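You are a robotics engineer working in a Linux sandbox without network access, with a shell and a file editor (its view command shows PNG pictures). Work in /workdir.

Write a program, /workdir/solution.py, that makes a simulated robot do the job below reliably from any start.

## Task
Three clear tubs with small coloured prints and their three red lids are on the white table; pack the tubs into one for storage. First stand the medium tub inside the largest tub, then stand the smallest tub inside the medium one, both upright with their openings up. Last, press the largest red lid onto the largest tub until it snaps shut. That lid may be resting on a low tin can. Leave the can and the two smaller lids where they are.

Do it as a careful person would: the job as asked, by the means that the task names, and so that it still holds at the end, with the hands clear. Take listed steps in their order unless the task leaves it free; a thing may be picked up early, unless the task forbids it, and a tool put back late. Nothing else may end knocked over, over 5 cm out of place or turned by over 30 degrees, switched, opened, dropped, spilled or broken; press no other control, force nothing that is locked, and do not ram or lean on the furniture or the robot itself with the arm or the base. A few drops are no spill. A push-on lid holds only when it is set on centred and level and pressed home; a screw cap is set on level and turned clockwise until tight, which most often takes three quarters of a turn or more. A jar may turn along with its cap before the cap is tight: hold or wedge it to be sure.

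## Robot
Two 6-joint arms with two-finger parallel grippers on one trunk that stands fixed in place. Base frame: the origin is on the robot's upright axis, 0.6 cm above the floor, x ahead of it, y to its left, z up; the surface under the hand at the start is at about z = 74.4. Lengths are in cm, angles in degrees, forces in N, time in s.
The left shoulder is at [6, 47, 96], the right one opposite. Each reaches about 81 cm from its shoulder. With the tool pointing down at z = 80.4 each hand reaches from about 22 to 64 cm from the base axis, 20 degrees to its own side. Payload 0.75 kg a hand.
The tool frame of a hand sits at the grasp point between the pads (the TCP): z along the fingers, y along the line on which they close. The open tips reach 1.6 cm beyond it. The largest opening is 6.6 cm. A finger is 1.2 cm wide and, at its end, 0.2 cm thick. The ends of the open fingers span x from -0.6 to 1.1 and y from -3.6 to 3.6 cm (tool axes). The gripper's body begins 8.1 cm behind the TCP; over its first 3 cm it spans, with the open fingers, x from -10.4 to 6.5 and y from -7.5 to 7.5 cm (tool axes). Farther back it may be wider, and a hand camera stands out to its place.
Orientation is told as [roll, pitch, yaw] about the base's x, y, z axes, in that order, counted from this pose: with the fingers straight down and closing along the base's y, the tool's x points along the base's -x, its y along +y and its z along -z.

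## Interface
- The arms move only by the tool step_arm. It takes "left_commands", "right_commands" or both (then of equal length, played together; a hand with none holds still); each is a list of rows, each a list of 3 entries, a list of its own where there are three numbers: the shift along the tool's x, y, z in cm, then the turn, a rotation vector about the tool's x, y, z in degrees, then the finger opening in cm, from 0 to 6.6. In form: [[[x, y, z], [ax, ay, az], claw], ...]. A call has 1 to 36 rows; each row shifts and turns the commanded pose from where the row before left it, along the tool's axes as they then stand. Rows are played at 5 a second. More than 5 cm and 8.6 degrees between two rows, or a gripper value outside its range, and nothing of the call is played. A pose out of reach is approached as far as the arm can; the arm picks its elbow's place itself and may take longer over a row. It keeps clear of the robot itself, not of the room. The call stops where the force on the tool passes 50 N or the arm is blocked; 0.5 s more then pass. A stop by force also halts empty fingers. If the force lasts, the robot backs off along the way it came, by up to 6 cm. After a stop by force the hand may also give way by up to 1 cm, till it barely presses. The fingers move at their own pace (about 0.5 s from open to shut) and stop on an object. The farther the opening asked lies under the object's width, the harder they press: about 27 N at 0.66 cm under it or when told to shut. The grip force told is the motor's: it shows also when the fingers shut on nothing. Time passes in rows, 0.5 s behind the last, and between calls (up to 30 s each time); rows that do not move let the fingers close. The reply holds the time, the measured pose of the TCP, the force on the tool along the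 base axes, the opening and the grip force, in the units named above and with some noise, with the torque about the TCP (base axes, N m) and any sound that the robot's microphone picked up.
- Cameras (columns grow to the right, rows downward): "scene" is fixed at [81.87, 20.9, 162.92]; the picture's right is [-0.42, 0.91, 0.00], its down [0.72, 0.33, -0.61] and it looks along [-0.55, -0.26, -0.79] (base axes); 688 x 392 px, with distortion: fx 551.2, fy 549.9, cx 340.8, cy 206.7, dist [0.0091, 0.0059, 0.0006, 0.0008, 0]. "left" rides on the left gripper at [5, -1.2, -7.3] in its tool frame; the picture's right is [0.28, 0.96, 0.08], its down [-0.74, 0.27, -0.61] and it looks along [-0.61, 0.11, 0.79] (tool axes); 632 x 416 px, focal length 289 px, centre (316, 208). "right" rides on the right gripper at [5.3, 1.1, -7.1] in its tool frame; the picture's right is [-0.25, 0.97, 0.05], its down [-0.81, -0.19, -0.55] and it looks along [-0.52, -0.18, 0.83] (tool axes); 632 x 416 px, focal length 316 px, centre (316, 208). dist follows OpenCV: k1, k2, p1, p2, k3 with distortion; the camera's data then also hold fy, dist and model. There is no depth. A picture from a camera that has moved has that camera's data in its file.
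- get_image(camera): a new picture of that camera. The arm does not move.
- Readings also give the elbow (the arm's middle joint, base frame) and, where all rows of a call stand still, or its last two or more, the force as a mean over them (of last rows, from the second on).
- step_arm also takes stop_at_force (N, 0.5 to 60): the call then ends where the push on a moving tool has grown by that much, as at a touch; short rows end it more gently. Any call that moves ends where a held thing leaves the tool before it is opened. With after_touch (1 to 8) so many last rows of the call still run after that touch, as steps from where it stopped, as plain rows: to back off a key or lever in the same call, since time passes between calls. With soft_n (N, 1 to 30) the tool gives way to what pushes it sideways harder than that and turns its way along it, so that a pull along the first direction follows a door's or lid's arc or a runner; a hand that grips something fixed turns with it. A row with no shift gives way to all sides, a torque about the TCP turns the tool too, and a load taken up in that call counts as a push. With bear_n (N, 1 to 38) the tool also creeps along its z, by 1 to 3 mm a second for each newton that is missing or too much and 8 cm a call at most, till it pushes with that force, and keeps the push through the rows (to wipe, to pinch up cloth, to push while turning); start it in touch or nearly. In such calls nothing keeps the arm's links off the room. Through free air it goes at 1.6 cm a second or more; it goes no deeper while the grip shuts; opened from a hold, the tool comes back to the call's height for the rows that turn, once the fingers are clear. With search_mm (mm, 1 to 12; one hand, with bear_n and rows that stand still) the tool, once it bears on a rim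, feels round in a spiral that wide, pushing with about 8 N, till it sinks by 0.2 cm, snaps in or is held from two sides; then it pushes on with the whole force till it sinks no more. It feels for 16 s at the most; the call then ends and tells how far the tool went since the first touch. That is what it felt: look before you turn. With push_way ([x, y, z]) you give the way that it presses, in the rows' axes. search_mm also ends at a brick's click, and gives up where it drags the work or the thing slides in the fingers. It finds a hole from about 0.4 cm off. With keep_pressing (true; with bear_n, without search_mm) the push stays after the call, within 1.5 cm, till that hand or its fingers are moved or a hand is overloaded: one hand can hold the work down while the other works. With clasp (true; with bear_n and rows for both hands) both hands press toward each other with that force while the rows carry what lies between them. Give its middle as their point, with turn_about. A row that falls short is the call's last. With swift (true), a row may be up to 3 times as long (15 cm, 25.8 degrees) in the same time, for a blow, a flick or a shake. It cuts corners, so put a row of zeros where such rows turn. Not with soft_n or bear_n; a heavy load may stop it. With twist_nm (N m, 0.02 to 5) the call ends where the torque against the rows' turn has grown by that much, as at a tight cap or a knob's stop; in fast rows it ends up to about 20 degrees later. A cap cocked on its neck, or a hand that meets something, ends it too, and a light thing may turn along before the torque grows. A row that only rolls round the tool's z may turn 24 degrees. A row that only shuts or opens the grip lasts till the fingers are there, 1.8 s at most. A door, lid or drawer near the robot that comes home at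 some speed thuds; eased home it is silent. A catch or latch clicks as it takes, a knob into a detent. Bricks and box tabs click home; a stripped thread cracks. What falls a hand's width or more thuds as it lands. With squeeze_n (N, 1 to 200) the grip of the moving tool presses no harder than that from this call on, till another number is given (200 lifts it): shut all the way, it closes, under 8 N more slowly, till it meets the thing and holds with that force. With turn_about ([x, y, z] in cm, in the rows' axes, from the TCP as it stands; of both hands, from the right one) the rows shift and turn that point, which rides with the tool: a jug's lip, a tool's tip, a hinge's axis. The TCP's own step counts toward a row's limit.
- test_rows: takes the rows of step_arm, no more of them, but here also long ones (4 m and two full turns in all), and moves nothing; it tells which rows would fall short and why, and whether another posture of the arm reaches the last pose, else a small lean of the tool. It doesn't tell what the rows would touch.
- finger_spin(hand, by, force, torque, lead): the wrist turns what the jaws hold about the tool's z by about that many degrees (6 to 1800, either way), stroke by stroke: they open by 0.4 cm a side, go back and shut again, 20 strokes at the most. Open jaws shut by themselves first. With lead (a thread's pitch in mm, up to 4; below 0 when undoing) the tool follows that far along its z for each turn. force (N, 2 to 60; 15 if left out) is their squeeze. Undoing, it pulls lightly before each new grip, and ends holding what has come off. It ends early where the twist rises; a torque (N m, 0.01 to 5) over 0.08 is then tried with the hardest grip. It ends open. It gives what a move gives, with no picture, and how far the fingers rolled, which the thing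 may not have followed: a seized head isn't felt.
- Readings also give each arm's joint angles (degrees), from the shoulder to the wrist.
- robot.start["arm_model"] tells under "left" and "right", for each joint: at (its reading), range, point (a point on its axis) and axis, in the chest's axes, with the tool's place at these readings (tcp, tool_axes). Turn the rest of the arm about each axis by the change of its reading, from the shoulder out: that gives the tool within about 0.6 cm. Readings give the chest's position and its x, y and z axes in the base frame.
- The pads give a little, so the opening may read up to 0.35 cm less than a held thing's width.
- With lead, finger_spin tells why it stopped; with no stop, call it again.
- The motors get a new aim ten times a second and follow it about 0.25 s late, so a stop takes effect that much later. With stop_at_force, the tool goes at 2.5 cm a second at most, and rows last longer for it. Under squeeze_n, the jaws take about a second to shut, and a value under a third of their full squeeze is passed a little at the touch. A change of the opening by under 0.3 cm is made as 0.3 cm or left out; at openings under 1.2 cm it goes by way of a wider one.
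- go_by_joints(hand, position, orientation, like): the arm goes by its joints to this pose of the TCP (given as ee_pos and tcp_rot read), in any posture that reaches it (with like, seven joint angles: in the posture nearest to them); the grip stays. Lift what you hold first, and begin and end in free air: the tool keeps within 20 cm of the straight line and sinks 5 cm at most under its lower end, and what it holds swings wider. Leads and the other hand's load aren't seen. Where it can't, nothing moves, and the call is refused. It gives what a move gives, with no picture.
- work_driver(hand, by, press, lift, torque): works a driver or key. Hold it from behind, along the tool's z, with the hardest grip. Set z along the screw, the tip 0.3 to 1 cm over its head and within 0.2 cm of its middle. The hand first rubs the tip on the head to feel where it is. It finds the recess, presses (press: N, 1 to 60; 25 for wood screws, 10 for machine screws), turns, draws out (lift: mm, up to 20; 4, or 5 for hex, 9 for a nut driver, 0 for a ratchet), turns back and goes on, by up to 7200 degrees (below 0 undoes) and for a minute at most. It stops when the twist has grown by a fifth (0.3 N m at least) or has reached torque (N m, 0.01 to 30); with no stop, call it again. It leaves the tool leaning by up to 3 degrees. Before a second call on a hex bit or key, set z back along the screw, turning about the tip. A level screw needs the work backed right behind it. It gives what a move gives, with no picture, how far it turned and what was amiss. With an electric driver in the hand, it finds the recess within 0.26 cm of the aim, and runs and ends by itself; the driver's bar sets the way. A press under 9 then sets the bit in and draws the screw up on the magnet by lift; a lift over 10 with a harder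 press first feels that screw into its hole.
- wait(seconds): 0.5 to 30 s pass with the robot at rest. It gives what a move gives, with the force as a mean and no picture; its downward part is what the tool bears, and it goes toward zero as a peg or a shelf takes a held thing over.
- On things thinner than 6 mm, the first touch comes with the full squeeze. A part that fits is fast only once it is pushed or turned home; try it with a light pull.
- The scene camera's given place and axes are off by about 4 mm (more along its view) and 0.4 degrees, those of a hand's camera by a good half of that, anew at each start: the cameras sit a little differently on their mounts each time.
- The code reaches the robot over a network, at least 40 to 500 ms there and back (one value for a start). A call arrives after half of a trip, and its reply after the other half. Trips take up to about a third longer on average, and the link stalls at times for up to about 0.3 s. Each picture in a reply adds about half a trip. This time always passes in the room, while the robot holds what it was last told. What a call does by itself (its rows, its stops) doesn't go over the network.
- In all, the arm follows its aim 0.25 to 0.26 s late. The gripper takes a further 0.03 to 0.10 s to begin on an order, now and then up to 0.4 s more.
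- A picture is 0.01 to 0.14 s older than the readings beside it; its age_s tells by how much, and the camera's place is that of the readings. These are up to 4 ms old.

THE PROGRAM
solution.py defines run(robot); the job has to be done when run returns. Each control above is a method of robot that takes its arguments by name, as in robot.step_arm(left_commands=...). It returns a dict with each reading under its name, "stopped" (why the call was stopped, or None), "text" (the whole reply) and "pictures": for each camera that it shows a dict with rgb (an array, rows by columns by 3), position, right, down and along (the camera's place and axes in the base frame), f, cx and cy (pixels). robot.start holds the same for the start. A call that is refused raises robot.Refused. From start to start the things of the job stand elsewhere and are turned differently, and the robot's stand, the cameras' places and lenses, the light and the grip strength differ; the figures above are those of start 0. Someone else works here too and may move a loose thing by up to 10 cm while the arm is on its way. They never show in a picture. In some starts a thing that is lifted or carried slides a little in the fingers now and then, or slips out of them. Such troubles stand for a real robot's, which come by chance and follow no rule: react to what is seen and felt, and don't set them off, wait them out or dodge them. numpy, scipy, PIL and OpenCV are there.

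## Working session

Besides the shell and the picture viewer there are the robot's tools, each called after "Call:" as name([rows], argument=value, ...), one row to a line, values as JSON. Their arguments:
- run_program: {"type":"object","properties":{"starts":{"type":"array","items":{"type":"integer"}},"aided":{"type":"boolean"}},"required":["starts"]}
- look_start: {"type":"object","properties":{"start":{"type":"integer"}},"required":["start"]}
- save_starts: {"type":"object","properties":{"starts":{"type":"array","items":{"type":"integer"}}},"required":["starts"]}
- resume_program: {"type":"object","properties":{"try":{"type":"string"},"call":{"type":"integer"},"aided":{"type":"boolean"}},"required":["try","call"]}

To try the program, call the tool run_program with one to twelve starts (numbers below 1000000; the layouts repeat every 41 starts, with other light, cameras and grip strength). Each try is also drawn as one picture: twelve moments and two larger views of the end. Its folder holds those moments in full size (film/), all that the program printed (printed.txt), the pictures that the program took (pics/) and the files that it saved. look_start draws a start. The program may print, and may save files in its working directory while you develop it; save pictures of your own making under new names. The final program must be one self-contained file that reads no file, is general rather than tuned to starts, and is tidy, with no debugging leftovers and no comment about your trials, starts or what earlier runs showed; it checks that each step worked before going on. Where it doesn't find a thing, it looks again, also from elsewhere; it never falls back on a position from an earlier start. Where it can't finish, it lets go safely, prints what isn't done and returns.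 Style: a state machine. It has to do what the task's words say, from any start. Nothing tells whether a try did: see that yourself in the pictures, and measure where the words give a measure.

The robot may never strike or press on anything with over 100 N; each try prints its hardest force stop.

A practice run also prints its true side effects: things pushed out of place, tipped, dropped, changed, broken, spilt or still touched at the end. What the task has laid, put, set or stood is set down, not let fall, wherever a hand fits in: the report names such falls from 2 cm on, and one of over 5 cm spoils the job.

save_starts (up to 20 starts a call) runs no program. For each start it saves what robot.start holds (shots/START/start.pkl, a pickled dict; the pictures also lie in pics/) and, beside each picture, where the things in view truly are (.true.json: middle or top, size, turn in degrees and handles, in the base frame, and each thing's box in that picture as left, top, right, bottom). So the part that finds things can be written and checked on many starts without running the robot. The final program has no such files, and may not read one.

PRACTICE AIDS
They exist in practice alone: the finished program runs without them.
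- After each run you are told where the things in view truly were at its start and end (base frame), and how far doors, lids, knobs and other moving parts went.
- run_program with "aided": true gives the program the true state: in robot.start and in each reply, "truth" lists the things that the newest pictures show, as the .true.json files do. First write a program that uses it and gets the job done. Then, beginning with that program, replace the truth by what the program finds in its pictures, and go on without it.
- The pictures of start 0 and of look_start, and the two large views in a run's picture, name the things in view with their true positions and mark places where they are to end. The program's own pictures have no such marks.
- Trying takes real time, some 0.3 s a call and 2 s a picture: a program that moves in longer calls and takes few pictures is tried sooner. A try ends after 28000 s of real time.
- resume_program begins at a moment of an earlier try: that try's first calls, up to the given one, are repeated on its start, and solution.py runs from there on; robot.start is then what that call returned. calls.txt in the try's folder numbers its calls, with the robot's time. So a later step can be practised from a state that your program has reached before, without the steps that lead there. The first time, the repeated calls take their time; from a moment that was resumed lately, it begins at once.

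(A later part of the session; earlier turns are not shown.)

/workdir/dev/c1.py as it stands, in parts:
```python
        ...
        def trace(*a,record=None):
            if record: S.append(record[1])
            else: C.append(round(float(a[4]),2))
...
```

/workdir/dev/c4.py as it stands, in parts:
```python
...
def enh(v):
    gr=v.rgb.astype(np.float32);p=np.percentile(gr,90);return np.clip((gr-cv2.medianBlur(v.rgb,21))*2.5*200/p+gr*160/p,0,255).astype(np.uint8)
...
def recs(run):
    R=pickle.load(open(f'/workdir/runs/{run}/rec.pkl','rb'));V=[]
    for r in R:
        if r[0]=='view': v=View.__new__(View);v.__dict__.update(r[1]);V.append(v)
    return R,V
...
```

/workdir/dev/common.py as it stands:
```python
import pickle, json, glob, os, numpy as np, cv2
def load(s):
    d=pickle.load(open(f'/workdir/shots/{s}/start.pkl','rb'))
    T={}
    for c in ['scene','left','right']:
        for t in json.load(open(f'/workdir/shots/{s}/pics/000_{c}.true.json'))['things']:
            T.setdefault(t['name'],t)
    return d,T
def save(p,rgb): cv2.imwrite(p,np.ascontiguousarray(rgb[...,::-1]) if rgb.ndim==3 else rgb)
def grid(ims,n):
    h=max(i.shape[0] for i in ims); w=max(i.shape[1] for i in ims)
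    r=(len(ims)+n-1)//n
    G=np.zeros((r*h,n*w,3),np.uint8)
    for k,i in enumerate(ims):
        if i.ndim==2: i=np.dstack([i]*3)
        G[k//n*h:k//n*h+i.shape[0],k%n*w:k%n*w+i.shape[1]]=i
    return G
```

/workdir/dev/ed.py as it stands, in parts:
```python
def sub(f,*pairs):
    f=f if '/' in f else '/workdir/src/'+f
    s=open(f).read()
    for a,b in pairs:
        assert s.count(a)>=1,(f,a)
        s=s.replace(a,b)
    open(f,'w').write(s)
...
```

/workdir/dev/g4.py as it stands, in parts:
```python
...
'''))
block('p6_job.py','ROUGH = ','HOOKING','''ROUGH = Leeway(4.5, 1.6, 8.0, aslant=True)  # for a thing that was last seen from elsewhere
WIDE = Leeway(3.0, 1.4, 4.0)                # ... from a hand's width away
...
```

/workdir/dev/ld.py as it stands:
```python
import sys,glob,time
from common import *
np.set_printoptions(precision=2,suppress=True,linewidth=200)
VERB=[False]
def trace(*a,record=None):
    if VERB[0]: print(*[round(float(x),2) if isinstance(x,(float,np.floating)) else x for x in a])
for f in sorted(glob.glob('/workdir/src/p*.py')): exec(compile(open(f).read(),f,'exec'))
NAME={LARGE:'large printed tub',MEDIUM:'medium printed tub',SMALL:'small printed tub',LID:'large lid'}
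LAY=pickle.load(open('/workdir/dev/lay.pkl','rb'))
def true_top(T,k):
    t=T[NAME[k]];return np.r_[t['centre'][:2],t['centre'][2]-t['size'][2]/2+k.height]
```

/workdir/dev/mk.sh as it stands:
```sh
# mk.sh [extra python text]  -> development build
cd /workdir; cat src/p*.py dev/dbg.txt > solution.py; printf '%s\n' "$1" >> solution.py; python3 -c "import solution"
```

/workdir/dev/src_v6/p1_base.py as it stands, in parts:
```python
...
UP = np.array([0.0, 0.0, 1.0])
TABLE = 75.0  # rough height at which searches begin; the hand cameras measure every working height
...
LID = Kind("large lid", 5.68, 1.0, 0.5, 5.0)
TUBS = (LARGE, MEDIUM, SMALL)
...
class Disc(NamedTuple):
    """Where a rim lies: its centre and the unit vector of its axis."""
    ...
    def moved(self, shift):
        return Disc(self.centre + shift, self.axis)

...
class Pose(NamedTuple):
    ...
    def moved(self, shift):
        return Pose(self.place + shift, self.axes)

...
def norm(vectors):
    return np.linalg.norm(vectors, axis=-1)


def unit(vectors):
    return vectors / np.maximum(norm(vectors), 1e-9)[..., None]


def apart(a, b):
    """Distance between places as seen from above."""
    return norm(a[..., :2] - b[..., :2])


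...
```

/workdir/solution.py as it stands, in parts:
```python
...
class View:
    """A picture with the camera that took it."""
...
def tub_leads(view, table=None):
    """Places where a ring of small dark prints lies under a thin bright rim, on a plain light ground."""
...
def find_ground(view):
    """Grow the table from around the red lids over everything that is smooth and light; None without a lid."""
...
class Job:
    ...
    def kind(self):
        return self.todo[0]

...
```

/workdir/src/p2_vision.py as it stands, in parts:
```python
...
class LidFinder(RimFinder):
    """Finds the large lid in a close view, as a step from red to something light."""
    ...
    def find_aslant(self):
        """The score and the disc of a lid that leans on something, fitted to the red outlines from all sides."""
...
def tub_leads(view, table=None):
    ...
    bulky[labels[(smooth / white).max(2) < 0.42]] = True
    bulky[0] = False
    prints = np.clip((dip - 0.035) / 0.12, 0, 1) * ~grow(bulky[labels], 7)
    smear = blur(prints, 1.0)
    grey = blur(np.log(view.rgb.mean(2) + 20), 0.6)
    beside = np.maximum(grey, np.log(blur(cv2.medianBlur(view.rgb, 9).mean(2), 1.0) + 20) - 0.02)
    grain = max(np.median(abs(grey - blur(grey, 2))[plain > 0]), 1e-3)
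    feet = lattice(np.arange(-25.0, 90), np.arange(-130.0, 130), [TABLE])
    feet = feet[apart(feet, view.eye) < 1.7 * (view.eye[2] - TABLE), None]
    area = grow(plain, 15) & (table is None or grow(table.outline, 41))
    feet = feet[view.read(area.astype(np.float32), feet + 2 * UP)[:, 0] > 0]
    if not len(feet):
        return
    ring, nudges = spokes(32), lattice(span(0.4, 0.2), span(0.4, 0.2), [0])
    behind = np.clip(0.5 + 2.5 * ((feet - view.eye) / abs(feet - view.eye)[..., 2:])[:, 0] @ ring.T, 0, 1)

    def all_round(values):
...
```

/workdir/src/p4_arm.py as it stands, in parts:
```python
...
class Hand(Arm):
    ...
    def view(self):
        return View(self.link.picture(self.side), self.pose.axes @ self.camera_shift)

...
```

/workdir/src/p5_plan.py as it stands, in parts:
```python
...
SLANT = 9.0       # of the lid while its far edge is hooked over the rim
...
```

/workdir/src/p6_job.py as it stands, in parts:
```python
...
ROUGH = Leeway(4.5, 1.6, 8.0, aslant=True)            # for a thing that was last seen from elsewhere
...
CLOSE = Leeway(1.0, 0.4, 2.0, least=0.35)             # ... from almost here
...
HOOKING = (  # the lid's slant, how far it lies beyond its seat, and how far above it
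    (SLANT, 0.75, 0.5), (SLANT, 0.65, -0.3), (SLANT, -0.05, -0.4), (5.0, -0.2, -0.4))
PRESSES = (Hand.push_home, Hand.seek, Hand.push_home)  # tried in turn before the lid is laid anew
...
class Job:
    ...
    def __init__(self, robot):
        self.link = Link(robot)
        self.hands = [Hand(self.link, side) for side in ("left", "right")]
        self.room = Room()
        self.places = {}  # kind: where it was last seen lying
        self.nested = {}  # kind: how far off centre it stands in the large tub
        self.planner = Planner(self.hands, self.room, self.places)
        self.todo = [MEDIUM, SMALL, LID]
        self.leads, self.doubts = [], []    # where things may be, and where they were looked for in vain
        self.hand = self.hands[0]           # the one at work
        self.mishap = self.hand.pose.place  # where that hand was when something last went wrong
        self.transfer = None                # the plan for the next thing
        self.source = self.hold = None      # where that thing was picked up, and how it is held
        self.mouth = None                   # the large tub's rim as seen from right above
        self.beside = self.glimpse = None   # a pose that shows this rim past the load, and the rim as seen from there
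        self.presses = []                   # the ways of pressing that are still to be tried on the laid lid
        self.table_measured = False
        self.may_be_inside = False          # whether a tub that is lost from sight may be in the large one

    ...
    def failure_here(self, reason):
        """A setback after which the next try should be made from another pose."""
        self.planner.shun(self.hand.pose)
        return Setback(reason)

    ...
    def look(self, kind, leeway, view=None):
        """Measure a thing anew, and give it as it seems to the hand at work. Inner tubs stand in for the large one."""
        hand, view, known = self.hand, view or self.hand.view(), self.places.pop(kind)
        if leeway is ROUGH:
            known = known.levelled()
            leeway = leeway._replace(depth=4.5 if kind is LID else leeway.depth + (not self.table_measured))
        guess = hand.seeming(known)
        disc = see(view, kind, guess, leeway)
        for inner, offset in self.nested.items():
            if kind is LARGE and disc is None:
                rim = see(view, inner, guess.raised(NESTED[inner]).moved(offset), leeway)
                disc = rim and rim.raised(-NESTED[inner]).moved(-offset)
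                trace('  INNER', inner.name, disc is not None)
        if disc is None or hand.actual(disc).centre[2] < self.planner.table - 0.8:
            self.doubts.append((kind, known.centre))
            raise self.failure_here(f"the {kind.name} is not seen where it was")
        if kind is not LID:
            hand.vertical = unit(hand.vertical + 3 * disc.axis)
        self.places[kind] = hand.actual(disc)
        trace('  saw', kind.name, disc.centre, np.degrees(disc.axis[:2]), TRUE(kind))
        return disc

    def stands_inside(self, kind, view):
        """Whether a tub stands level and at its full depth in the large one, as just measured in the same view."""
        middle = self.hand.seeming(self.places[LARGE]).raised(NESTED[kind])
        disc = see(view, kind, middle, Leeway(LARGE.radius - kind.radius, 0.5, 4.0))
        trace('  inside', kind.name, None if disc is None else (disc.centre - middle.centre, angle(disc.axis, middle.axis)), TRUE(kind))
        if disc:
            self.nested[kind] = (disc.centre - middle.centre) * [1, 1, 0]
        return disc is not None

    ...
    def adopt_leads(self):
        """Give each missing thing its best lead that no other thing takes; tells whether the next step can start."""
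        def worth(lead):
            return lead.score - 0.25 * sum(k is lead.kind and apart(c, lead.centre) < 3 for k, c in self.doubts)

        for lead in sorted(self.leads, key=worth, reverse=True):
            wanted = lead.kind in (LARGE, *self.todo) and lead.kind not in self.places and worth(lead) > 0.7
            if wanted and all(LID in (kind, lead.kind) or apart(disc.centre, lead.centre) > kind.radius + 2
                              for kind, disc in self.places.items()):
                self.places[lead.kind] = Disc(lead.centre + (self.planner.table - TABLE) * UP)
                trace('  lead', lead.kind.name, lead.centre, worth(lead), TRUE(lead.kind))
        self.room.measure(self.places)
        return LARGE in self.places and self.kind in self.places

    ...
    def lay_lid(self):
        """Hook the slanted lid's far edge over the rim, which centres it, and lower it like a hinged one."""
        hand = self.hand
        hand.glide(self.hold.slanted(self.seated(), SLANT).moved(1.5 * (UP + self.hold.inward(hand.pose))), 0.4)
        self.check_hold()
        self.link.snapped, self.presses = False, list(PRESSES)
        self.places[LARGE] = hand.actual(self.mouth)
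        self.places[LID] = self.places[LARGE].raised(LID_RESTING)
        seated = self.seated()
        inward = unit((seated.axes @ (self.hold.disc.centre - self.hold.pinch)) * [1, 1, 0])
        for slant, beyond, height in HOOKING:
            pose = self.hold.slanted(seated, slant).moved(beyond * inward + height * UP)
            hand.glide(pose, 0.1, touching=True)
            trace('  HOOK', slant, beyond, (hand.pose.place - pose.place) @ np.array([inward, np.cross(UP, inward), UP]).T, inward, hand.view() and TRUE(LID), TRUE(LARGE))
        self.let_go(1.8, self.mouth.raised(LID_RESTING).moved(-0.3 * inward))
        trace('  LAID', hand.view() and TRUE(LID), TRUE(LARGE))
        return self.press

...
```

View /workdir/runs/043_start1013/film.png

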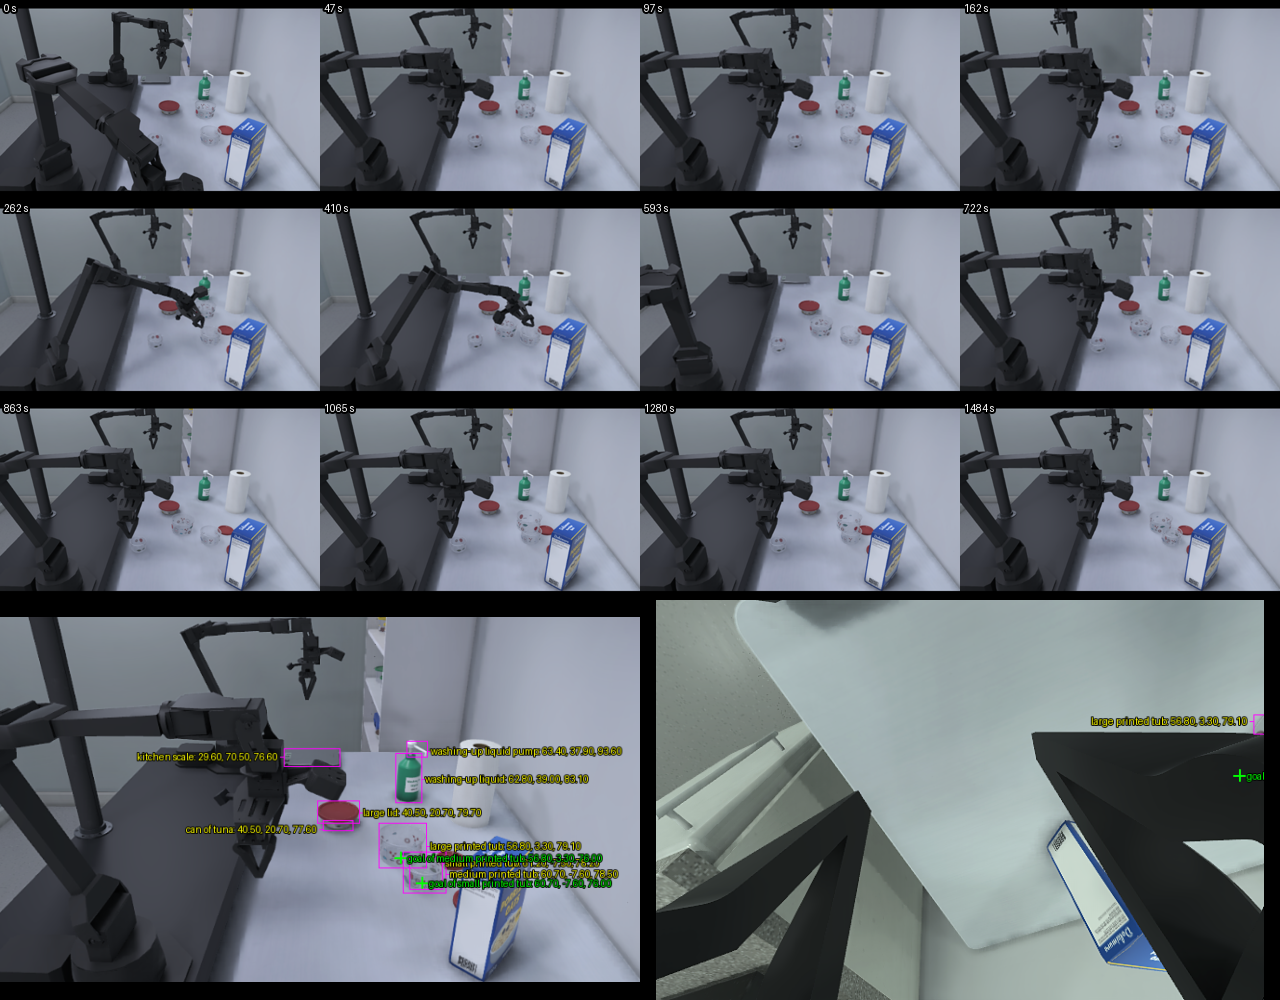

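```bash
cd /workdir/dev; cp ../solution.py final_v6.py; cat > sl.py <<'EOF'
# sl.py RUN n : best tub leads in the first n scene pictures of a run
from ld import *
import json
def pic(f): return View(dict(json.load(open(f[:-3]+'json')),rgb=cv2.imread(f)[...,::-1]))
if __name__=='__main__':
  for f in sorted(glob.glob(f'/workdir/runs/{sys.argv[1]}/pics/*scene.png'))[:int(sys.argv[2])]:
    v=pic(f);L=sorted(tub_leads(v,find_ground(v)),key=lambda l:-l.score)
    print(f[-13:-10],' '.join('%s(%.0f,%.0f)%.2f'%(l.kind.name[0],*l.centre[:2],l.score) for l in L[:9] if l.score>.55))
EOF
python3 sl.py 043_start1013 6; ls ../runs/043_start1013/pics/*.png | head -44 | xargs -n1 basename | tr '\n' ' ' | sed 's/.png//g'
```

```text
000 s(61,-5)0.81 s(37,-9)0.77 l(61,-7)0.71 m(60,-4)0.62 s(35,-3)0.59 m(39,-10)0.58 s(58,-11)0.57
006 s(34,-10)1.11 m(33,-12)0.83 s(61,-7)0.70 m(60,-5)0.70 l(61,-6)0.68 s(58,-11)0.63 m(39,-10)0.62 l(36,-11)0.61
015 s(34,-10)1.07 m(35,-11)0.81 s(57,-11)0.70 m(60,-5)0.69 l(61,-7)0.67 s(61,-7)0.67 l(36,-11)0.65 s(36,-3)0.59
056 s(34,-10)1.04 m(34,-12)0.80 s(58,-11)0.71 m(60,-5)0.70 l(61,-6)0.68 s(61,-5)0.66 l(36,-11)0.66 m(39,-10)0.62
066 s(34,-10)1.08 m(33,-12)0.79 m(60,-5)0.72 l(60,-6)0.67 s(61,-7)0.67 s(57,-11)0.66 l(36,-11)0.62 m(39,-10)0.60
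140 s(34,-9)1.06 m(35,-11)0.84 m(60,-5)0.72 s(61,-7)0.71 l(36,-11)0.67 l(61,-7)0.66 s(58,-11)0.61
000_left 000_right 000_scene 006_scene 008_left 012_left 015_scene 017_left 020_left 024_right 028_left 031_left 034_left 037_left 041_right 044_right 046_right 050_left 053_left 056_scene 058_left 063_left 066_scene 068_left 071_left 073_left 076_left 078_left 081_left 083_left 088_left 092_left 094_left 096_left 100_right 104_left 108_right 110_right 113_right 115_right 117_right 119_right 122_right 124_right 
```

```bash
cd /workdir; sh dev/mk.sh 'PATIENCE=8'; cut -c1-200 runs/043_start1013/pics/000_scene.json; cd dev; python3 - <<'EOF'
from ld import *
r=[]
for s in range(120):
    d,T=load(s);e=np.array(d['pictures']['scene']['position'])
    r.append((max(apart(e,np.array(T[NAME[k]]['centre'])) for k in TUBS if NAME[k] in T)/(e[2]-75),s))
print(np.round(sorted(r)[-8:],2).tolist())
EOF
```

```text
{"position": [39.88, -103.7, 144.26], "right": [0.9993, 0.0379, 0.0], "down": [0.0165, -0.436, -0.8998], "along": [-0.0341, 0.8992, -0.4363], "f": 519.2, "cx": 343.9, "cy": 196.4, "fy": 519.4, "dist":
[[1.43, 66.0], [1.44, 86.0], [1.45, 94.0], [1.46, 56.0], [1.55, 91.0], [1.56, 61.0], [1.6, 35.0], [1.64, 74.0]]
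```

Call:
run_program(starts=[1013,1020], aided=true)

```text
start 1013: the program ran to its end; ended at 593 s after 223 calls; force stops 0; side effects: none; picture: runs/044_start1013/film.png
truly, at the start (base frame, cm): medium printed tub middle [60.2, -7.4, 78.5], turned 102.0 degrees; tub large top [60.8, 17.8, 76.0], turned 176.0 degrees; small printed tub middle [34.4, -11.7, 77.9], turned -118.0 degrees; large printed tub middle [60.8, 17.8, 79.1], turned 176.0 degrees; large lid middle [40.5, 20.7, 79.7], turned -116.0 degrees; can of tuna middle [40.5, 20.7, 77.6], turned -116.0 degrees; washing-up liquid pump middle [63.4, 37.9, 93.6], slid to -0.0 (shut 0.0, open 1.3); washing-up liquid middle [62.8, 39.0, 83.1], turned 27.0 degrees
truly, at the end (base frame, cm): medium printed tub middle [60.2, -7.4, 78.5], turned 102.0 degrees; tub large top [60.8, 17.8, 76.0], turned 176.0 degrees; small printed tub middle [34.4, -11.7, 77.9], turned -118.0 degrees; large printed tub middle [60.8, 17.8, 79.1], turned 176.0 degrees; washing-up liquid pump middle [63.4, 37.9, 93.6], slid to -0.0 (shut 0.0, open 1.3); kitchen scale middle [29.6, 70.5, 76.6], turned -88.0 degrees; large lid middle [40.5, 20.7, 79.7], turned -116.0 degrees; can of tuna middle [40.5, 20.7, 77.6], turned -116.0 degrees; washing-up liquid middle [62.8, 39.0, 83.1], turned 27.0 degrees
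truly, parts that move: washing-up liquid pump slides from 0 (shut) to 13 (open) mm: -0 at the start, -0 to -0 on the way, -0 at the end; kitchen scale tare button slides from 0 (shut) to 2 (open) mm: -0 at the start, -0 to -0 on the way, -0 at the end; microwave door turns from 0 (shut) to 100 (open) degrees: 0 at the start, 0 to 0 on the way, 0 at the end
approach: the medium tub is not seen where it was
search: the medium tub is nowhere to be seen
inspect: the medium tub is not seen inside the large tub
plan: no hand can bring the medium tub to the large tub
plan: no hand can bring the medium tub to the large tub
search: the medium tub is nowhere to be seen
inspect: the medium tub is not seen inside the large tub
approach: the medium tub is not seen where it was
Not done: the medium tub is not in the large one; the small tub is not in the medium one; the large lid is not snapped on

start 1020: the program ran to its end; ended at 245 s after 145 calls; force stops 0; side effects: none; picture: runs/044_start1020/film.png
truly, at the start (base frame, cm): medium printed tub middle [50.2, -12.0, 76.9], turned 162.0 degrees; tub large top [48.3, 4.1, 74.4], turned 130.0 degrees; small printed tub middle [23.4, -8.8, 76.3], turned -12.0 degrees; tub medium top [50.2, -12.0, 74.4], turned 162.0 degrees; large printed tub middle [48.3, 4.1, 77.5], turned 130.0 degrees; large lid middle [52.5, 20.5, 78.0], turned -102.0 degrees; can of tuna middle [52.5, 20.5, 76.0], turned -102.0 degrees; kitchen scale tare button middle [30.1, 50.0, 76.0], slid to -0.0 (shut 0.0, open 0.2)
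truly, at the end (base frame, cm): large printed tub middle [47.7, 4.2, 77.5], turned 131.0 degrees; kitchen scale tare button middle [30.1, 50.0, 76.0], slid to -0.0 (shut 0.0, open 0.2); kitchen scale middle [33.5, 59.6, 75.0], turned -52.0 degrees
truly, parts that move: kitchen scale tare button slides from 0 (shut) to 2 (open) mm: -0 at the start, -0 to -0 on the way, -0 at the end
approach: the medium tub is not seen where it was
Done: the tubs are nested and the lid is snapped on.
```

```bash
cd /workdir; grep "STATE s\|STATE app\|SETBACK\|  lead\|  saw\|found" runs/044_start1013/trace.txt | cut -c1-130 | head -48
```

```text
STATE survey 1.8
  lead large lid [40.4  24.54 78.5 ] 1.19 | true [40.5, 20.7] 80.2 tilt 0
  lead small tub [33.8 -9.6 79.3] 1.11 | true [34.4, -11.7] 80.0 tilt 0
  lead large tub [60.8 -6.8 81.7] 0.71 | true [60.8, 17.8] 82.4 tilt 0
STATE search 9.1
  lead medium tub [60.  17.6 80.5] 0.8 | true [60.2, -7.4] 81.2 tilt 0
STATE approach 12.8
   found 0.45
SETBACK approach the medium tub is not seen where it was
STATE survey 18.4
STATE search 25.4
SETBACK search the medium tub is nowhere to be seen
   found 0.6
  saw large tub [62.89 -5.98 78.93] [-2.07  3.53] | true [60.8, 17.8] 82.4 tilt 0
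   found 0.43
SETBACK inspect the medium tub is not seen inside the large tub
STATE survey 179.4
STATE search 184.8
  lead medium tub [62.6 17.4 80.5] 0.77 | true [60.2, -7.4] 81.2 tilt 0
SETBACK plan no hand can bring the medium tub to the large tub
STATE survey 210.1
STATE search 216.6
  lead medium tub [ 75.6 112.6  80.5] 0.87 | true [60.2, -7.4] 81.2 tilt 0
SETBACK plan no hand can bring the medium tub to the large tub
STATE survey 368.4
STATE search 374.9
SETBACK search the medium tub is nowhere to be seen
   found 0.78
  saw large tub [62.82 -5.81 79.18] [-0.7   2.55] | true [60.8, 17.8] 82.4 tilt 0
   found 0.35
SETBACK inspect the medium tub is not seen inside the large tub
STATE survey 536.6
STATE search 541.5
  lead medium tub [62.6 17.8 80.5] 0.74 | true [60.2, -7.4] 81.2 tilt 0
STATE approach 572.7
   found 0.46
SETBACK approach the medium tub is not seen where it was
```

```bash
cd /workdir/dev; cat > px.py <<'EOF'
from c4 import *
out=[];Z=[]
for f in sorted(glob.glob('/workdir/runs/03[278]_*/rec.pkl')+glob.glob('/workdir/runs/04[01]_*/rec.pkl')+glob.glob('/workdir/runs/02[89]_*/rec.pkl')):
    run=f.split('/')[-2];R,V=recs(run);first=None
    for r in R:
        if r[0]=='see' and r[4] and r[6]:
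            if r[4][0]==4.5: first=r
            elif r[4][:3]==(1.0,0.4,2.0) and first and first[2]==r[2]:
                w=V[r[1]].eye-V[first[1]].eye
                out.append((float((r[6][0]-first[6][0])@w/(w@w)),float(norm(w)),r[2],run,r[1]))
for k in K:
    a=np.array([o[:2] for o in out if o[2]==k]);print(k,len(a),np.percentile(a[:,0],[0,1,10,50,90,99,100]).round(3).tolist(),'way',a[:,1].min().round(1))
print([(round(o[0],2),)+o[2:] for o in sorted(out,key=lambda o:-abs(o[0]))[:5]])
EOF
python3 px.py; sed -i 's/apart(feet, view.eye) < 1.7 \*/apart(feet, view.eye) < (2.2 if table else 1.7) */' ../src/p2_vision.py; python3 sl.py 043_start1013 3
python3 - <<'EOF'
from sl import *
for n in ('008_left','017_left','020_left','024_right','028_left'):
    L=sorted(tub_leads(pic(f'/workdir/runs/043_start1013/pics/{n}.png')),key=lambda l:-l.score)
    print(n,' '.join('%s(%.0f,%.0f)%.2f'%(l.kind.name[0],*l.centre[:2],l.score) for l in L[:7] if l.score>.6))
EOF
```

```text
large tub 293 [-0.053, -0.026, -0.006, 0.011, 0.027, 0.051, 0.075] way 5.6
medium tub 84 [-0.1, -0.077, -0.011, 0.007, 0.022, 0.03, 0.033] way 6.2
small tub 73 [-0.016, -0.014, -0.006, 0.01, 0.024, 0.039, 0.049] way 6.2
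large lid 109 [-0.025, -0.024, -0.009, 0.001, 0.014, 0.023, 0.024] way 6.5
[(-0.1, 'medium tub', '029_start40', 18), (0.08, 'large tub', '040_start135', 5), (0.07, 'large tub', '040_start135', 11), (0.07, 'large tub', '040_start135', 21), (-0.07, 'medium tub', '028_start28', 10)]
000 l(61,21)0.96 m(60,20)0.83 s(61,-5)0.81 s(37,-9)0.77 l(61,-7)0.71 s(64,20)0.69 m(60,-4)0.62 l(61,16)0.59 l(80,24)0.59
006 s(34,-10)1.11 l(61,21)0.98 m(33,-12)0.83 m(60,20)0.82 s(61,-7)0.70 m(60,-5)0.70 l(61,-6)0.68 s(64,20)0.66 l(61,16)0.65
015 s(34,-10)1.07 l(61,21)0.97 m(60,20)0.84 m(35,-11)0.81 s(57,-11)0.70 m(60,-5)0.69 l(61,-7)0.67 s(61,-7)0.67 l(36,-11)0.65
008_left l(59,18)1.14 m(59,18)0.82 s(65,16)0.75 s(61,19)0.63 s(66,11)0.62 s(57,26)0.61
017_left l(60,18)1.18 s(64,18)0.68 s(85,40)0.61
020_left l(59,18)1.10 m(59,18)0.82 s(65,16)0.67 s(61,19)0.62
024_right s(36,-13)1.53 l(63,17)0.87 m(63,16)0.73 s(59,12)0.73 s(68,22)0.67
028_left 
```

```bash
cd /workdir/dev; python3 - <<'EOF'
from ed import *
sub('p2_vision.py',('''    feet = feet[apart(feet, view.eye) < (2.2 if table else 1.7) * (view.eye[2] - TABLE), None]
''','''    farthest = (2.2 if table else 1.7) * (view.eye[2] - TABLE)  # less where the table's outline is not known
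    feet = feet[apart(feet, view.eye) < farthest, None]
'''))
sub('p6_job.py',('''        self.hand = self.hands[0]           # the one at work
''','''        self.guesses = {}                   # kind: the lead that its place rests on, until its size is confirmed
        self.first_look = None              # the camera's place and the thing's centre at the last rough look
        self.hand = self.hands[0]           # the one at work
'''),
('''            self.doubts.append((kind, known.centre))
            raise self.failure_here(f"the {kind.name} is not seen where it was")
''','''            self.doubts.append((kind, known.centre))
            raise self.failure_here(f"the {kind.name} is not seen where it was")
        if rough:
            self.first_look = view.eye, disc.centre
        if leeway is CLOSE:
            self.confirm_size(kind, view, disc)
'''),
('''        if leeway is ROUGH:
''','''        rough = leeway is ROUGH
        if rough:
'''),
('''    def stands_inside(self, kind, view):''','''    def confirm_size(self, kind, view, disc):
        """A thing that is taken for one of another size seems to shift along the way of the nearing camera."""
        eye, centre = self.first_look
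        way = view.eye - eye
        trace('  PARALLAX', kind.name, (disc.centre - centre) @ way / (way @ way))
        if abs((disc.centre - centre) @ unit(way)) > 0.11 * norm(way):
            self.doubts += [(kind, disc.centre)] * 2
            raise self.failure_here(f"what was taken for the {kind.name} is of another size")
        self.guesses.pop(kind, None)

    def stands_inside(self, kind, view):'''),
('''        """Give each missing thing its best lead that no other thing takes; tells whether the next step can start."""''',
'''        """Give each missing or unconfirmed thing the best lead that is free; tells whether the next step can start."""'''),
('''        for lead in sorted(self.leads, key=worth, reverse=True):
''','''        earlier = [self.guesses[kind] for kind in self.guesses.keys() & self.places.keys()]
        for lead in earlier:
            del self.places[lead.kind]
        self.guesses = {}
        for lead in sorted(self.leads + earlier, key=worth, reverse=True):
'''),
('''                self.places[lead.kind] = Disc(lead.centre + (self.planner.table - TABLE) * UP)
''','''                self.places[lead.kind] = Disc(lead.centre + (self.planner.table - TABLE) * UP)
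                self.guesses[lead.kind] = lead
'''))
EOF
cd ..; sh dev/mk.sh 'PATIENCE=12'; cd dev; cat > pv.py <<'EOF'
# pv.py RUN cols idx... : the run's own pictures by index
from c4 import *
F=sorted(glob.glob(f'/workdir/runs/{sys.argv[1]}/pics/*.png'));ims=[]
for n in map(int,sys.argv[3:]):
    v=View.__new__(View);v.rgb=np.ascontiguousarray(cv2.imread(F[n])[...,::-1])
    i=cv2.resize(enh(v),(380,250),interpolation=cv2.INTER_AREA);cv2.putText(i,f'{n} '+F[n].split('/')[-1][:-4],(4,244),0,.5,(0,255,0),1);ims.append(i)
save('t.png',grid(ims,int(sys.argv[2])))
EOF
grep "view\|STATE" ../runs/044_start1020/trace.txt | tail -16 | tr '\n' ' '; grep "HOOK\|LAID\|AFTER\|  press\|option" ../runs/044_start1020/trace.txt | tail -14 | cut -c1-150;  python3 pv.py 043_start1020 4 43 44 45 46 47 48 49 50
```

```text
STATE carry 193.2   view 47 STATE lay_lid 196.0   view 48   view 49   view 50   view 51   view 52   view 53   view 54   view 55 STATE press 217.1   view 56   view 57   view 58 STATE finish 237.7   option left 2.26 -37 [0.37 4.68 0.84] [ -59.17   56.57    0.92   -0.     37.   -160.83] [48.16  4.08 80.05]
  option left 1.16 10 [ 0.58 -3.53  0.66] [-71.01  55.23   3.75   0.   -10.    21.01] [48.35  5.27 78.75]
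  option left 0.78 10 [0.65 5.68 1.11] [-35.2   48.61   3.4    0.   -10.   -24.8 ] [48.18  4.58 81.87]
  HOOK 9.0 0.75 [ 0.08 -0.01 -0.06] [ 0.95  0.32 -0.  ] | true [48.8, 4.5] 82.9 tilt 8 | true [48.2, 4.2] 80.8 tilt 0
  HOOK 9.0 0.65 [ 0.12  0.01 -0.04] [ 0.95  0.32 -0.  ] | true [48.7, 4.6] 82.2 tilt 8 | true [48.2, 4.2] 80.8 tilt 0
  HOOK 9.0 -0.05 [0.12 0.08 0.06] [ 0.95  0.32 -0.  ] | true [48.1, 4.4] 82.2 tilt 7 | true [47.9, 4.2] 80.8 tilt 0
  HOOK 5.0 -0.2 [ 0.1   0.02 -0.05] [ 0.95  0.32 -0.  ] | true [47.9, 4.2] 81.9 tilt 3 | true [47.8, 4.1] 80.8 tilt 0
  LAID | true [47.8, 4.1] 81.5 tilt 0 | true [47.8, 4.1] 80.8 tilt 0
  press 6 [-0.06  0.02 -0.27] [-3.2  4.  11. ] False
  press 10 [-0.07  0.03 -0.3 ] [-7.9  8.5 16.1] False
  press 14 [-0.07  0.03 -0.31] [-0.7  1.1 21.1] False
  press 18 [-0.09  0.04 -0.35] [-1.   1.5 24.8] False
  press 22 [-0.09  0.03 -0.42] [ 3.5 -2.6 30.8] True
  AFTER | true [47.7, 4.2] 81.1 tilt 0 | true [47.7, 4.2] 80.8 tilt 0 1
```

View /workdir/dev/t.png

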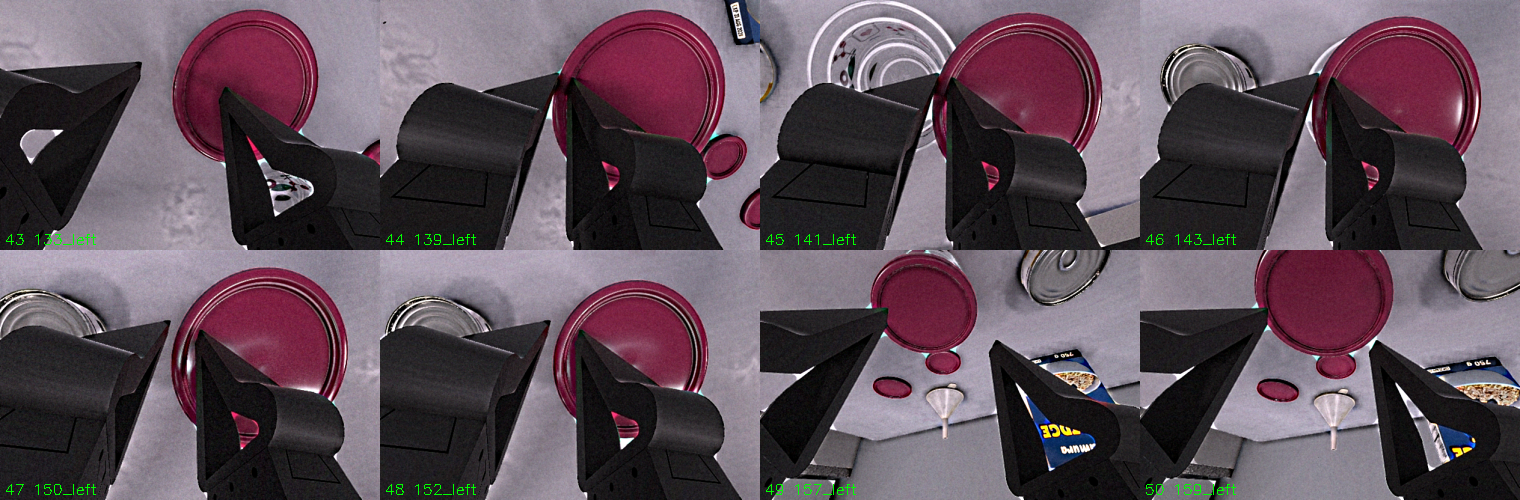

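```bash
cd /workdir; sed -n '141,200p' runs/043_start1020/calls.txt | awk '{printf "%s:%s:%s ",$1,$2,substr($4,1,4)}'; echo; cd dev; python3 - <<'EOF'
from sl import *
# the held lid, measured in the camera's own axes
F=sorted(glob.glob('/workdir/runs/043_start1020/pics/*.png'))
for n in (44,45,46,47,48):
    v=pic(F[n]);g=Disc(v.eye+v.axes@np.array([3.2,-2.4,11.0]));sc,d=LidFinder(v,LID,g).find_aslant()
    print(n,round(sc,2),d and ((d.centre-v.eye)@v.axes,np.degrees(d.axis@v.axes),d.centre,np.degrees(d.axis[:2])))
EOF
cd ..; sh dev/mk.sh 'def MAIN(robot):
    robot.get_image(camera="left"); robot.get_image(camera="scene"); print(TRUE(LID),TRUE(LARGE),TRUE(MEDIUM),TRUE(SMALL))'
```

```text
141:259.9:step 142:261.6:step 143:264.1:step 144:264.5:test 145:266.2:step 146:266.6:get_ 147:269.5:step 148:269.9:get_ 149:272.2:step 150:274.3:step 151:292.0:step 152:293.1:go_b 153:294.8:step 154:297.2:step 155:297.6:test 156:299.4:step 157:299.7:get_ 158:302.7:step 159:303.0:get_ 160:305.7:step 161:307.5:step 162:308.8:step 163:310.1:step 164:311.4:step 165:312.6:step 166:313.9:step 167:315.2:step 168:316.4:step 169:317.8:step 170:319.0:go_b 171:320.7:step 172:322.4:step 173:324.9:step 174:327.7:test 175:333.6:step 176:334.0:get_ 177:337.0:step 178:337.4:get_ 179:339.7:step 180:340.1:get_ 181:342.8:step 182:343.9:step 183:347.1:step 184:348.8:step 185:349.2:get_ 186:354.4:step 187:354.8:get_ 188:358.6:step 189:360.3:step 190:360.7:get_ 191:362.8:step 192:363.1:get_ 193:364.8:step 194:365.4:test 195:368.7:step 196:369.1:get_ 197:371.8:step 198:372.1:get_ 199:373.8:step 200:374.2:get_ 
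44 0 None
45 0.91 (array([ 4.85, -0.75, 10.88]), array([  7.27,  13.22, -55.27]), array([46.03, -4.24, 84.62]), array([5.68, 3.74]))
46 0.98 (array([ 4.82, -0.68, 10.86]), array([  7.22,  10.18, -55.92]), array([47.99,  3.28, 84.12]), array([ 1.85, -4.68]))
47 0.95 (array([ 4.78, -0.53, 10.71]), array([  3.89,  10.44, -56.2 ]), array([48.61,  4.88, 81.88]), array([0.34, 3.28]))
48 0.99 (array([ 4.75, -0.66, 12.24]), array([  3.76,  10.22, -56.25]), array([48.49,  4.78, 81.89]), array([0.45, 3.41]))
```

Call:
resume_program(try="043_start1020", call=157, aided=true)

```text
start 1020: the program ran to its end; ended at 301 s after 2 calls; force stops 1, the hardest at 50 N; side effects: none; picture: runs/045_start1020/film.png
truly, at the start (base frame, cm): medium printed tub middle [50.2, -12.0, 76.9], turned 162.0 degrees; tub large top [48.3, 4.1, 74.4], turned 130.0 degrees; small printed tub middle [23.4, -8.8, 76.3], turned -12.0 degrees; tub medium top [50.2, -12.0, 74.4], turned 162.0 degrees; large printed tub middle [48.3, 4.1, 77.5], turned 130.0 degrees; large lid middle [52.5, 20.5, 78.0], turned -102.0 degrees; can of tuna middle [52.5, 20.5, 76.0], turned -102.0 degrees; kitchen scale tare button middle [30.1, 50.0, 76.0], slid to -0.0 (shut 0.0, open 0.2)
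truly, at the end (base frame, cm): medium printed tub middle [49.4, 4.9, 77.2], turned -175.0 degrees; large printed tub middle [49.2, 4.8, 77.5], turned 130.0 degrees; large lid middle [48.8, 4.7, 81.2], turned -166.0 degrees; can of tuna middle [52.5, 20.5, 76.0], turned -103.0 degrees; small lid middle [63.8, -1.8, 74.6], turned -45.0 degrees; porridge oats box middle [76.2, 18.9, 84.9], turned -96.0 degrees; medium lid middle [67.1, -19.3, 74.6], turned -105.0 degrees; funnel middle [77.9, -8.3, 80.3], turned 135.0 degrees
truly, parts that move: kitchen scale tare button slides from 0 (shut) to 2 (open) mm: -0 at the start, -0 to -0 on the way, -0 at the end
| true [48.8, 4.7] 81.7 tilt 2 | true [49.2, 4.8] 80.8 tilt 0 | true [49.4, 4.9] 79.9 tilt 0 | true [48.9, 4.3] 79.0 tilt 0
```

```bash
cd /workdir; python3 - <<'EOF'
import glob
F=sorted(glob.glob('runs/043_start1020/pics/*.png'))[3:]
C=[l.split() for l in open('runs/043_start1020/calls.txt')]
G=[c for c in C if c[3]=='get_image'];print(len(F),len(G))
print(' '.join(f"{i+3}/{f.split('/')[-1][:3]}/c{g[0]}" for i,(f,g) in enumerate(zip(F,G)) if 26<i<70))
print(' '.join(f"{c[0]}:{c[1]}{c[3][:2]}" for c in C[104:141]))
EOF
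```

```text
111 111
30/092/c72 31/097/c76 32/100/c78 33/102/c80 34/108/c85 35/110/c87 36/113/c90 37/119/c94 38/121/c96 39/124/c98 40/126/c100 41/128/c102 42/130/c104 43/133/c106 44/139/c111 45/141/c113 46/143/c115 47/150/c121 48/152/c123 49/157/c127 50/159/c129 51/178/c146 52/180/c148 53/191/c157 54/193/c159 55/212/c176 56/214/c178 57/216/c180 58/222/c185 59/224/c187 60/227/c190 61/230/c192 62/234/c196 63/236/c198 64/238/c200 65/240/c202 66/242/c204 67/245/c206 68/247/c208 69/252/c213 70/254/c215 71/257/c217 72/263/c223
105:198.9st 106:199.2ge 107:202.2st 108:203.2st 109:206.5st 110:208.8st 111:209.1ge 112:212.4st 113:212.8ge 114:215.9st 115:216.3ge 116:219.5st 117:221.4st 118:223.0st 119:226.5st 120:228.2st 121:228.6ge 122:230.7st 123:231.0ge 124:232.9st 125:233.3te 126:239.3st 127:239.6ge 128:242.3st 129:242.7ge 130:245.0st 131:246.9st 132:248.2st 133:249.4st 134:250.7st 135:252.0st 136:253.3st 137:254.5st 138:255.8st 139:257.1st 140:258.3go 141:259.9st
```

Call:
resume_program(try="043_start1020", call=117, aided=true)

```text
start 1020: the program ran to its end; ended at 223 s after 2 calls; force stops 0; side effects: tub large/cap is still touched; picture: runs/046_start1020/film.png
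truly, at the start (base frame, cm): medium printed tub middle [50.2, -12.0, 76.9], turned 162.0 degrees; tub large top [48.3, 4.1, 74.4], turned 130.0 degrees; small printed tub middle [23.4, -8.8, 76.3], turned -12.0 degrees; tub medium top [50.2, -12.0, 74.4], turned 162.0 degrees; large printed tub middle [48.3, 4.1, 77.5], turned 130.0 degrees; large lid middle [52.5, 20.5, 78.0], turned -102.0 degrees; can of tuna middle [52.5, 20.5, 76.0], turned -102.0 degrees; kitchen scale tare button middle [30.1, 50.0, 76.0], slid to -0.0 (shut 0.0, open 0.2)
truly, at the end (base frame, cm): medium printed tub middle [48.6, 4.2, 77.2], turned -175.0 degrees; large printed tub middle [48.4, 4.1, 77.5], turned 130.0 degrees; large lid middle [47.9, 3.3, 81.7], turned -165.0 degrees; can of tuna middle [52.5, 20.5, 76.0], turned -103.0 degrees; small lid middle [63.8, -1.8, 74.6], turned -45.0 degrees; medium lid middle [67.1, -19.3, 74.6], turned -105.0 degrees; funnel middle [77.9, -8.3, 80.3], turned 135.0 degrees
truly, parts that move: kitchen scale tare button slides from 0 (shut) to 2 (open) mm: -0 at the start, -0 to -0 on the way, -0 at the end
| true [47.9, 3.3] 82.2 tilt 8 | true [48.4, 4.1] 80.8 tilt 0 | true [48.6, 4.2] 79.9 tilt 0 | true [48.2, 3.6] 79.0 tilt 0
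```

Call:
resume_program(try="043_start1020", call=119, aided=true)

```text
start 1020: the program ran to its end; ended at 228 s after 2 calls; force stops 0; side effects: tub large/cap is still touched; picture: runs/047_start1020/film.png
truly, at the start (base frame, cm): medium printed tub middle [50.2, -12.0, 76.9], turned 162.0 degrees; tub large top [48.3, 4.1, 74.4], turned 130.0 degrees; small printed tub middle [23.4, -8.8, 76.3], turned -12.0 degrees; tub medium top [50.2, -12.0, 74.4], turned 162.0 degrees; large printed tub middle [48.3, 4.1, 77.5], turned 130.0 degrees; large lid middle [52.5, 20.5, 78.0], turned -102.0 degrees; can of tuna middle [52.5, 20.5, 76.0], turned -102.0 degrees; kitchen scale tare button middle [30.1, 50.0, 76.0], slid to -0.0 (shut 0.0, open 0.2)
truly, at the end (base frame, cm): medium printed tub middle [48.6, 4.3, 77.2], turned -174.0 degrees; large printed tub middle [48.4, 4.2, 77.5], turned 131.0 degrees; large lid middle [48.1, 4.1, 81.4], turned -166.0 degrees; can of tuna middle [52.5, 20.5, 76.0], turned -103.0 degrees; small lid middle [63.8, -1.8, 74.6], turned -45.0 degrees; funnel middle [77.9, -8.3, 80.3], turned 135.0 degrees; medium lid middle [67.1, -19.3, 74.6], turned -105.0 degrees
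truly, parts that move: kitchen scale tare button slides from 0 (shut) to 2 (open) mm: -0 at the start, -0 to -0 on the way, -0 at the end
| true [48.1, 4.1] 81.9 tilt 1 | true [48.4, 4.2] 80.8 tilt 0 | true [48.6, 4.3] 79.9 tilt 0 | true [48.2, 3.7] 79.0 tilt 0
```

Call:
resume_program(try="043_start1020", call=127, aided=true)

```text
start 1020: the program ran to its end; ended at 241 s after 2 calls; force stops 0; side effects: none; picture: runs/048_start1020/film.png
truly, at the start (base frame, cm): medium printed tub middle [50.2, -12.0, 76.9], turned 162.0 degrees; tub large top [48.3, 4.1, 74.4], turned 130.0 degrees; small printed tub middle [23.4, -8.8, 76.3], turned -12.0 degrees; tub medium top [50.2, -12.0, 74.4], turned 162.0 degrees; large printed tub middle [48.3, 4.1, 77.5], turned 130.0 degrees; large lid middle [52.5, 20.5, 78.0], turned -102.0 degrees; can of tuna middle [52.5, 20.5, 76.0], turned -102.0 degrees; kitchen scale tare button middle [30.1, 50.0, 76.0], slid to -0.0 (shut 0.0, open 0.2)
truly, at the end (base frame, cm): medium printed tub middle [48.6, 4.3, 77.2], turned -174.0 degrees; large printed tub middle [48.4, 4.2, 77.5], turned 131.0 degrees; large lid middle [48.1, 4.1, 81.2], turned -166.0 degrees; can of tuna middle [52.5, 20.5, 76.0], turned -103.0 degrees; small lid middle [63.8, -1.8, 74.6], turned -45.0 degrees; porridge oats box middle [76.2, 18.9, 84.9], turned -96.0 degrees; medium lid middle [67.1, -19.3, 74.6], turned -105.0 degrees; funnel middle [77.9, -8.3, 80.3], turned 135.0 degrees
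truly, parts that move: kitchen scale tare button slides from 0 (shut) to 2 (open) mm: -0 at the start, -0 to -0 on the way, -0 at the end
| true [48.1, 4.1] 81.7 tilt 2 | true [48.4, 4.2] 80.8 tilt 0 | true [48.6, 4.3] 79.9 tilt 0 | true [48.2, 3.7] 79.0 tilt 0
```

```bash
cd /workdir; cat > dev/hk.py <<'EOF'
import re,glob,sys,numpy as np
num=lambda s:np.array([float(x) for x in re.findall(r'-?\d+\.?\d*',s)])
for r in sys.argv[1:]:
  for f in sorted(glob.glob(f'/workdir/runs/{r}_*/trace.txt')):
    H=[]
    for l in open(f):
        if l.startswith('  HOOK'):
            a,b,c=l.split('|');w=num(a)[-3:-1];H.append((num(b),num(c)))
        if l.startswith('  LAID') and H:
            a,b,c=l.split('|');M=np.array([w,[-w[1],w[0]]]);o=lambda h:'%5.2f %5.2f'%tuple(M@(h[0]-h[1])[:2])
            print(f.split('/')[-2][9:],'low',o(H[1]),'| end',o(H[-1]),'| laid',o((num(b),num(c))),'tilt',num(b)[3],'| drag %5.2f %5.2f'%tuple(M@(H[-1][1]-H[0][1])[:2]));H=[]
EOF
python3 dev/hk.py 038 041
```

```text
128 low  0.58 -0.14 | end  0.17 -0.15 | laid  0.17 -0.15 tilt 2.0 | drag -0.46 -0.20
131 low  0.62  0.15 | end -0.05  0.13 | laid -0.05  0.13 tilt 0.0 | drag  0.00  0.00
132 low  0.32 -0.18 | end -0.05  0.09 | laid  0.00  0.00 tilt 0.0 | drag -0.40 -0.09
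133 low  0.81  0.01 | end  0.09  0.05 | laid  0.00  0.00 tilt 0.0 | drag -0.12 -0.19
134 low  0.54  0.01 | end  0.09 -0.04 | laid  0.00  0.00 tilt 0.0 | drag -0.45 -0.05
136 low  0.85 -0.02 | end  0.00  0.00 | laid  0.00  0.00 tilt 0.0 | drag -0.14 -0.14
137 low  0.72 -0.02 | end -0.09 -0.05 | laid -0.09 -0.05 tilt 0.0 | drag -0.14  0.03
138 low  0.58  0.03 | end  0.00  0.00 | laid  0.00  0.00 tilt 0.0 | drag -0.14 -0.04
139 low  0.71  0.12 | end -0.07  0.07 | laid -0.07  0.07 tilt 0.0 | drag  0.00  0.00
140 low  0.47 -0.16 | end  0.07  0.12 | laid  0.00  0.00 tilt 0.0 | drag -0.38 -0.12
141 low  0.69 -0.11 | end  0.18 -0.13 | laid  0.18 -0.13 tilt 2.0 | drag -0.34 -0.25
142 low  0.63  0.05 | end  0.14  0.17 | laid  0.00  0.00 tilt 0.0 | drag -0.37 -0.16
143 low  0.54 -0.15 | end  0.05 -0.09 | laid  0.00  0.00 tilt 0.0 | drag -0.22 -0.01
144 low  0.66  0.10 | end -0.03 -0.10 | laid  0.00  0.00 tilt 0.0 | drag -0.41  0.02
145 low  0.65 -0.30 | end  0.05 -0.09 | laid -0.09 -0.05 tilt 0.0 | drag -0.20 -0.24
146 low  0.50 -0.05 | end -0.10  0.17 | laid -0.10  0.17 tilt 2.0 | drag -0.17 -0.10
147 low  0.51  0.02 | end  0.19  0.05 | laid  0.19  0.05 tilt 2.0 | drag -0.43  0.10
148 low  0.60 -0.11 | end  0.20 -0.00 | laid  0.20 -0.00 tilt 1.0 | drag -0.50 -0.10
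149 low  0.50  0.02 | end  0.00  0.00 | laid  0.00  0.00 tilt 0.0 | drag -0.37 -0.17
150 low  0.53  0.09 | end  0.03  0.14 | laid  0.05 -0.09 tilt 0.0 | drag -0.28  0.07
151 low  0.72  0.06 | end  0.04 -0.14 | laid  0.00  0.00 tilt 0.0 | drag -0.26  0.14
152 low  0.62  0.13 | end  0.05  0.09 | laid  0.00  0.00 tilt 0.0 | drag -0.27  0.13
153 low  0.76  0.04 | end  0.00  0.00 | laid  0.00  0.00 tilt 0.0 | drag -0.09 -0.04
```

```bash
cd /workdir/dev; python3 - <<'EOF'
from ed import *
sub('p6_job.py',('(SLANT, -0.05, -0.4), (5.0, -0.2, -0.4))','(SLANT, -0.3, -0.4), (5.0, -0.45, -0.4))'),
('.moved(-0.3 * inward))','.moved(beyond * inward))'))
EOF
cd ..; grep -n "beyond" src/p6_job.py | cut -c1-140; sh dev/mk.sh 'PATIENCE=16'
```

```text
15:HOOKING = (  # the lid's slant, how far it lies beyond its seat, and how far above it
424:        for slant, beyond, height in HOOKING:
425:            pose = self.hold.slanted(seated, slant).moved(beyond * inward + height * UP)
427:            trace('  HOOK', slant, beyond, (hand.pose.place - pose.place) @ np.array([inward, np.cross(UP, inward), UP]).T, inward, hand
428:        self.let_go(1.8, self.mouth.raised(LID_RESTING).moved(beyond * inward))
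```

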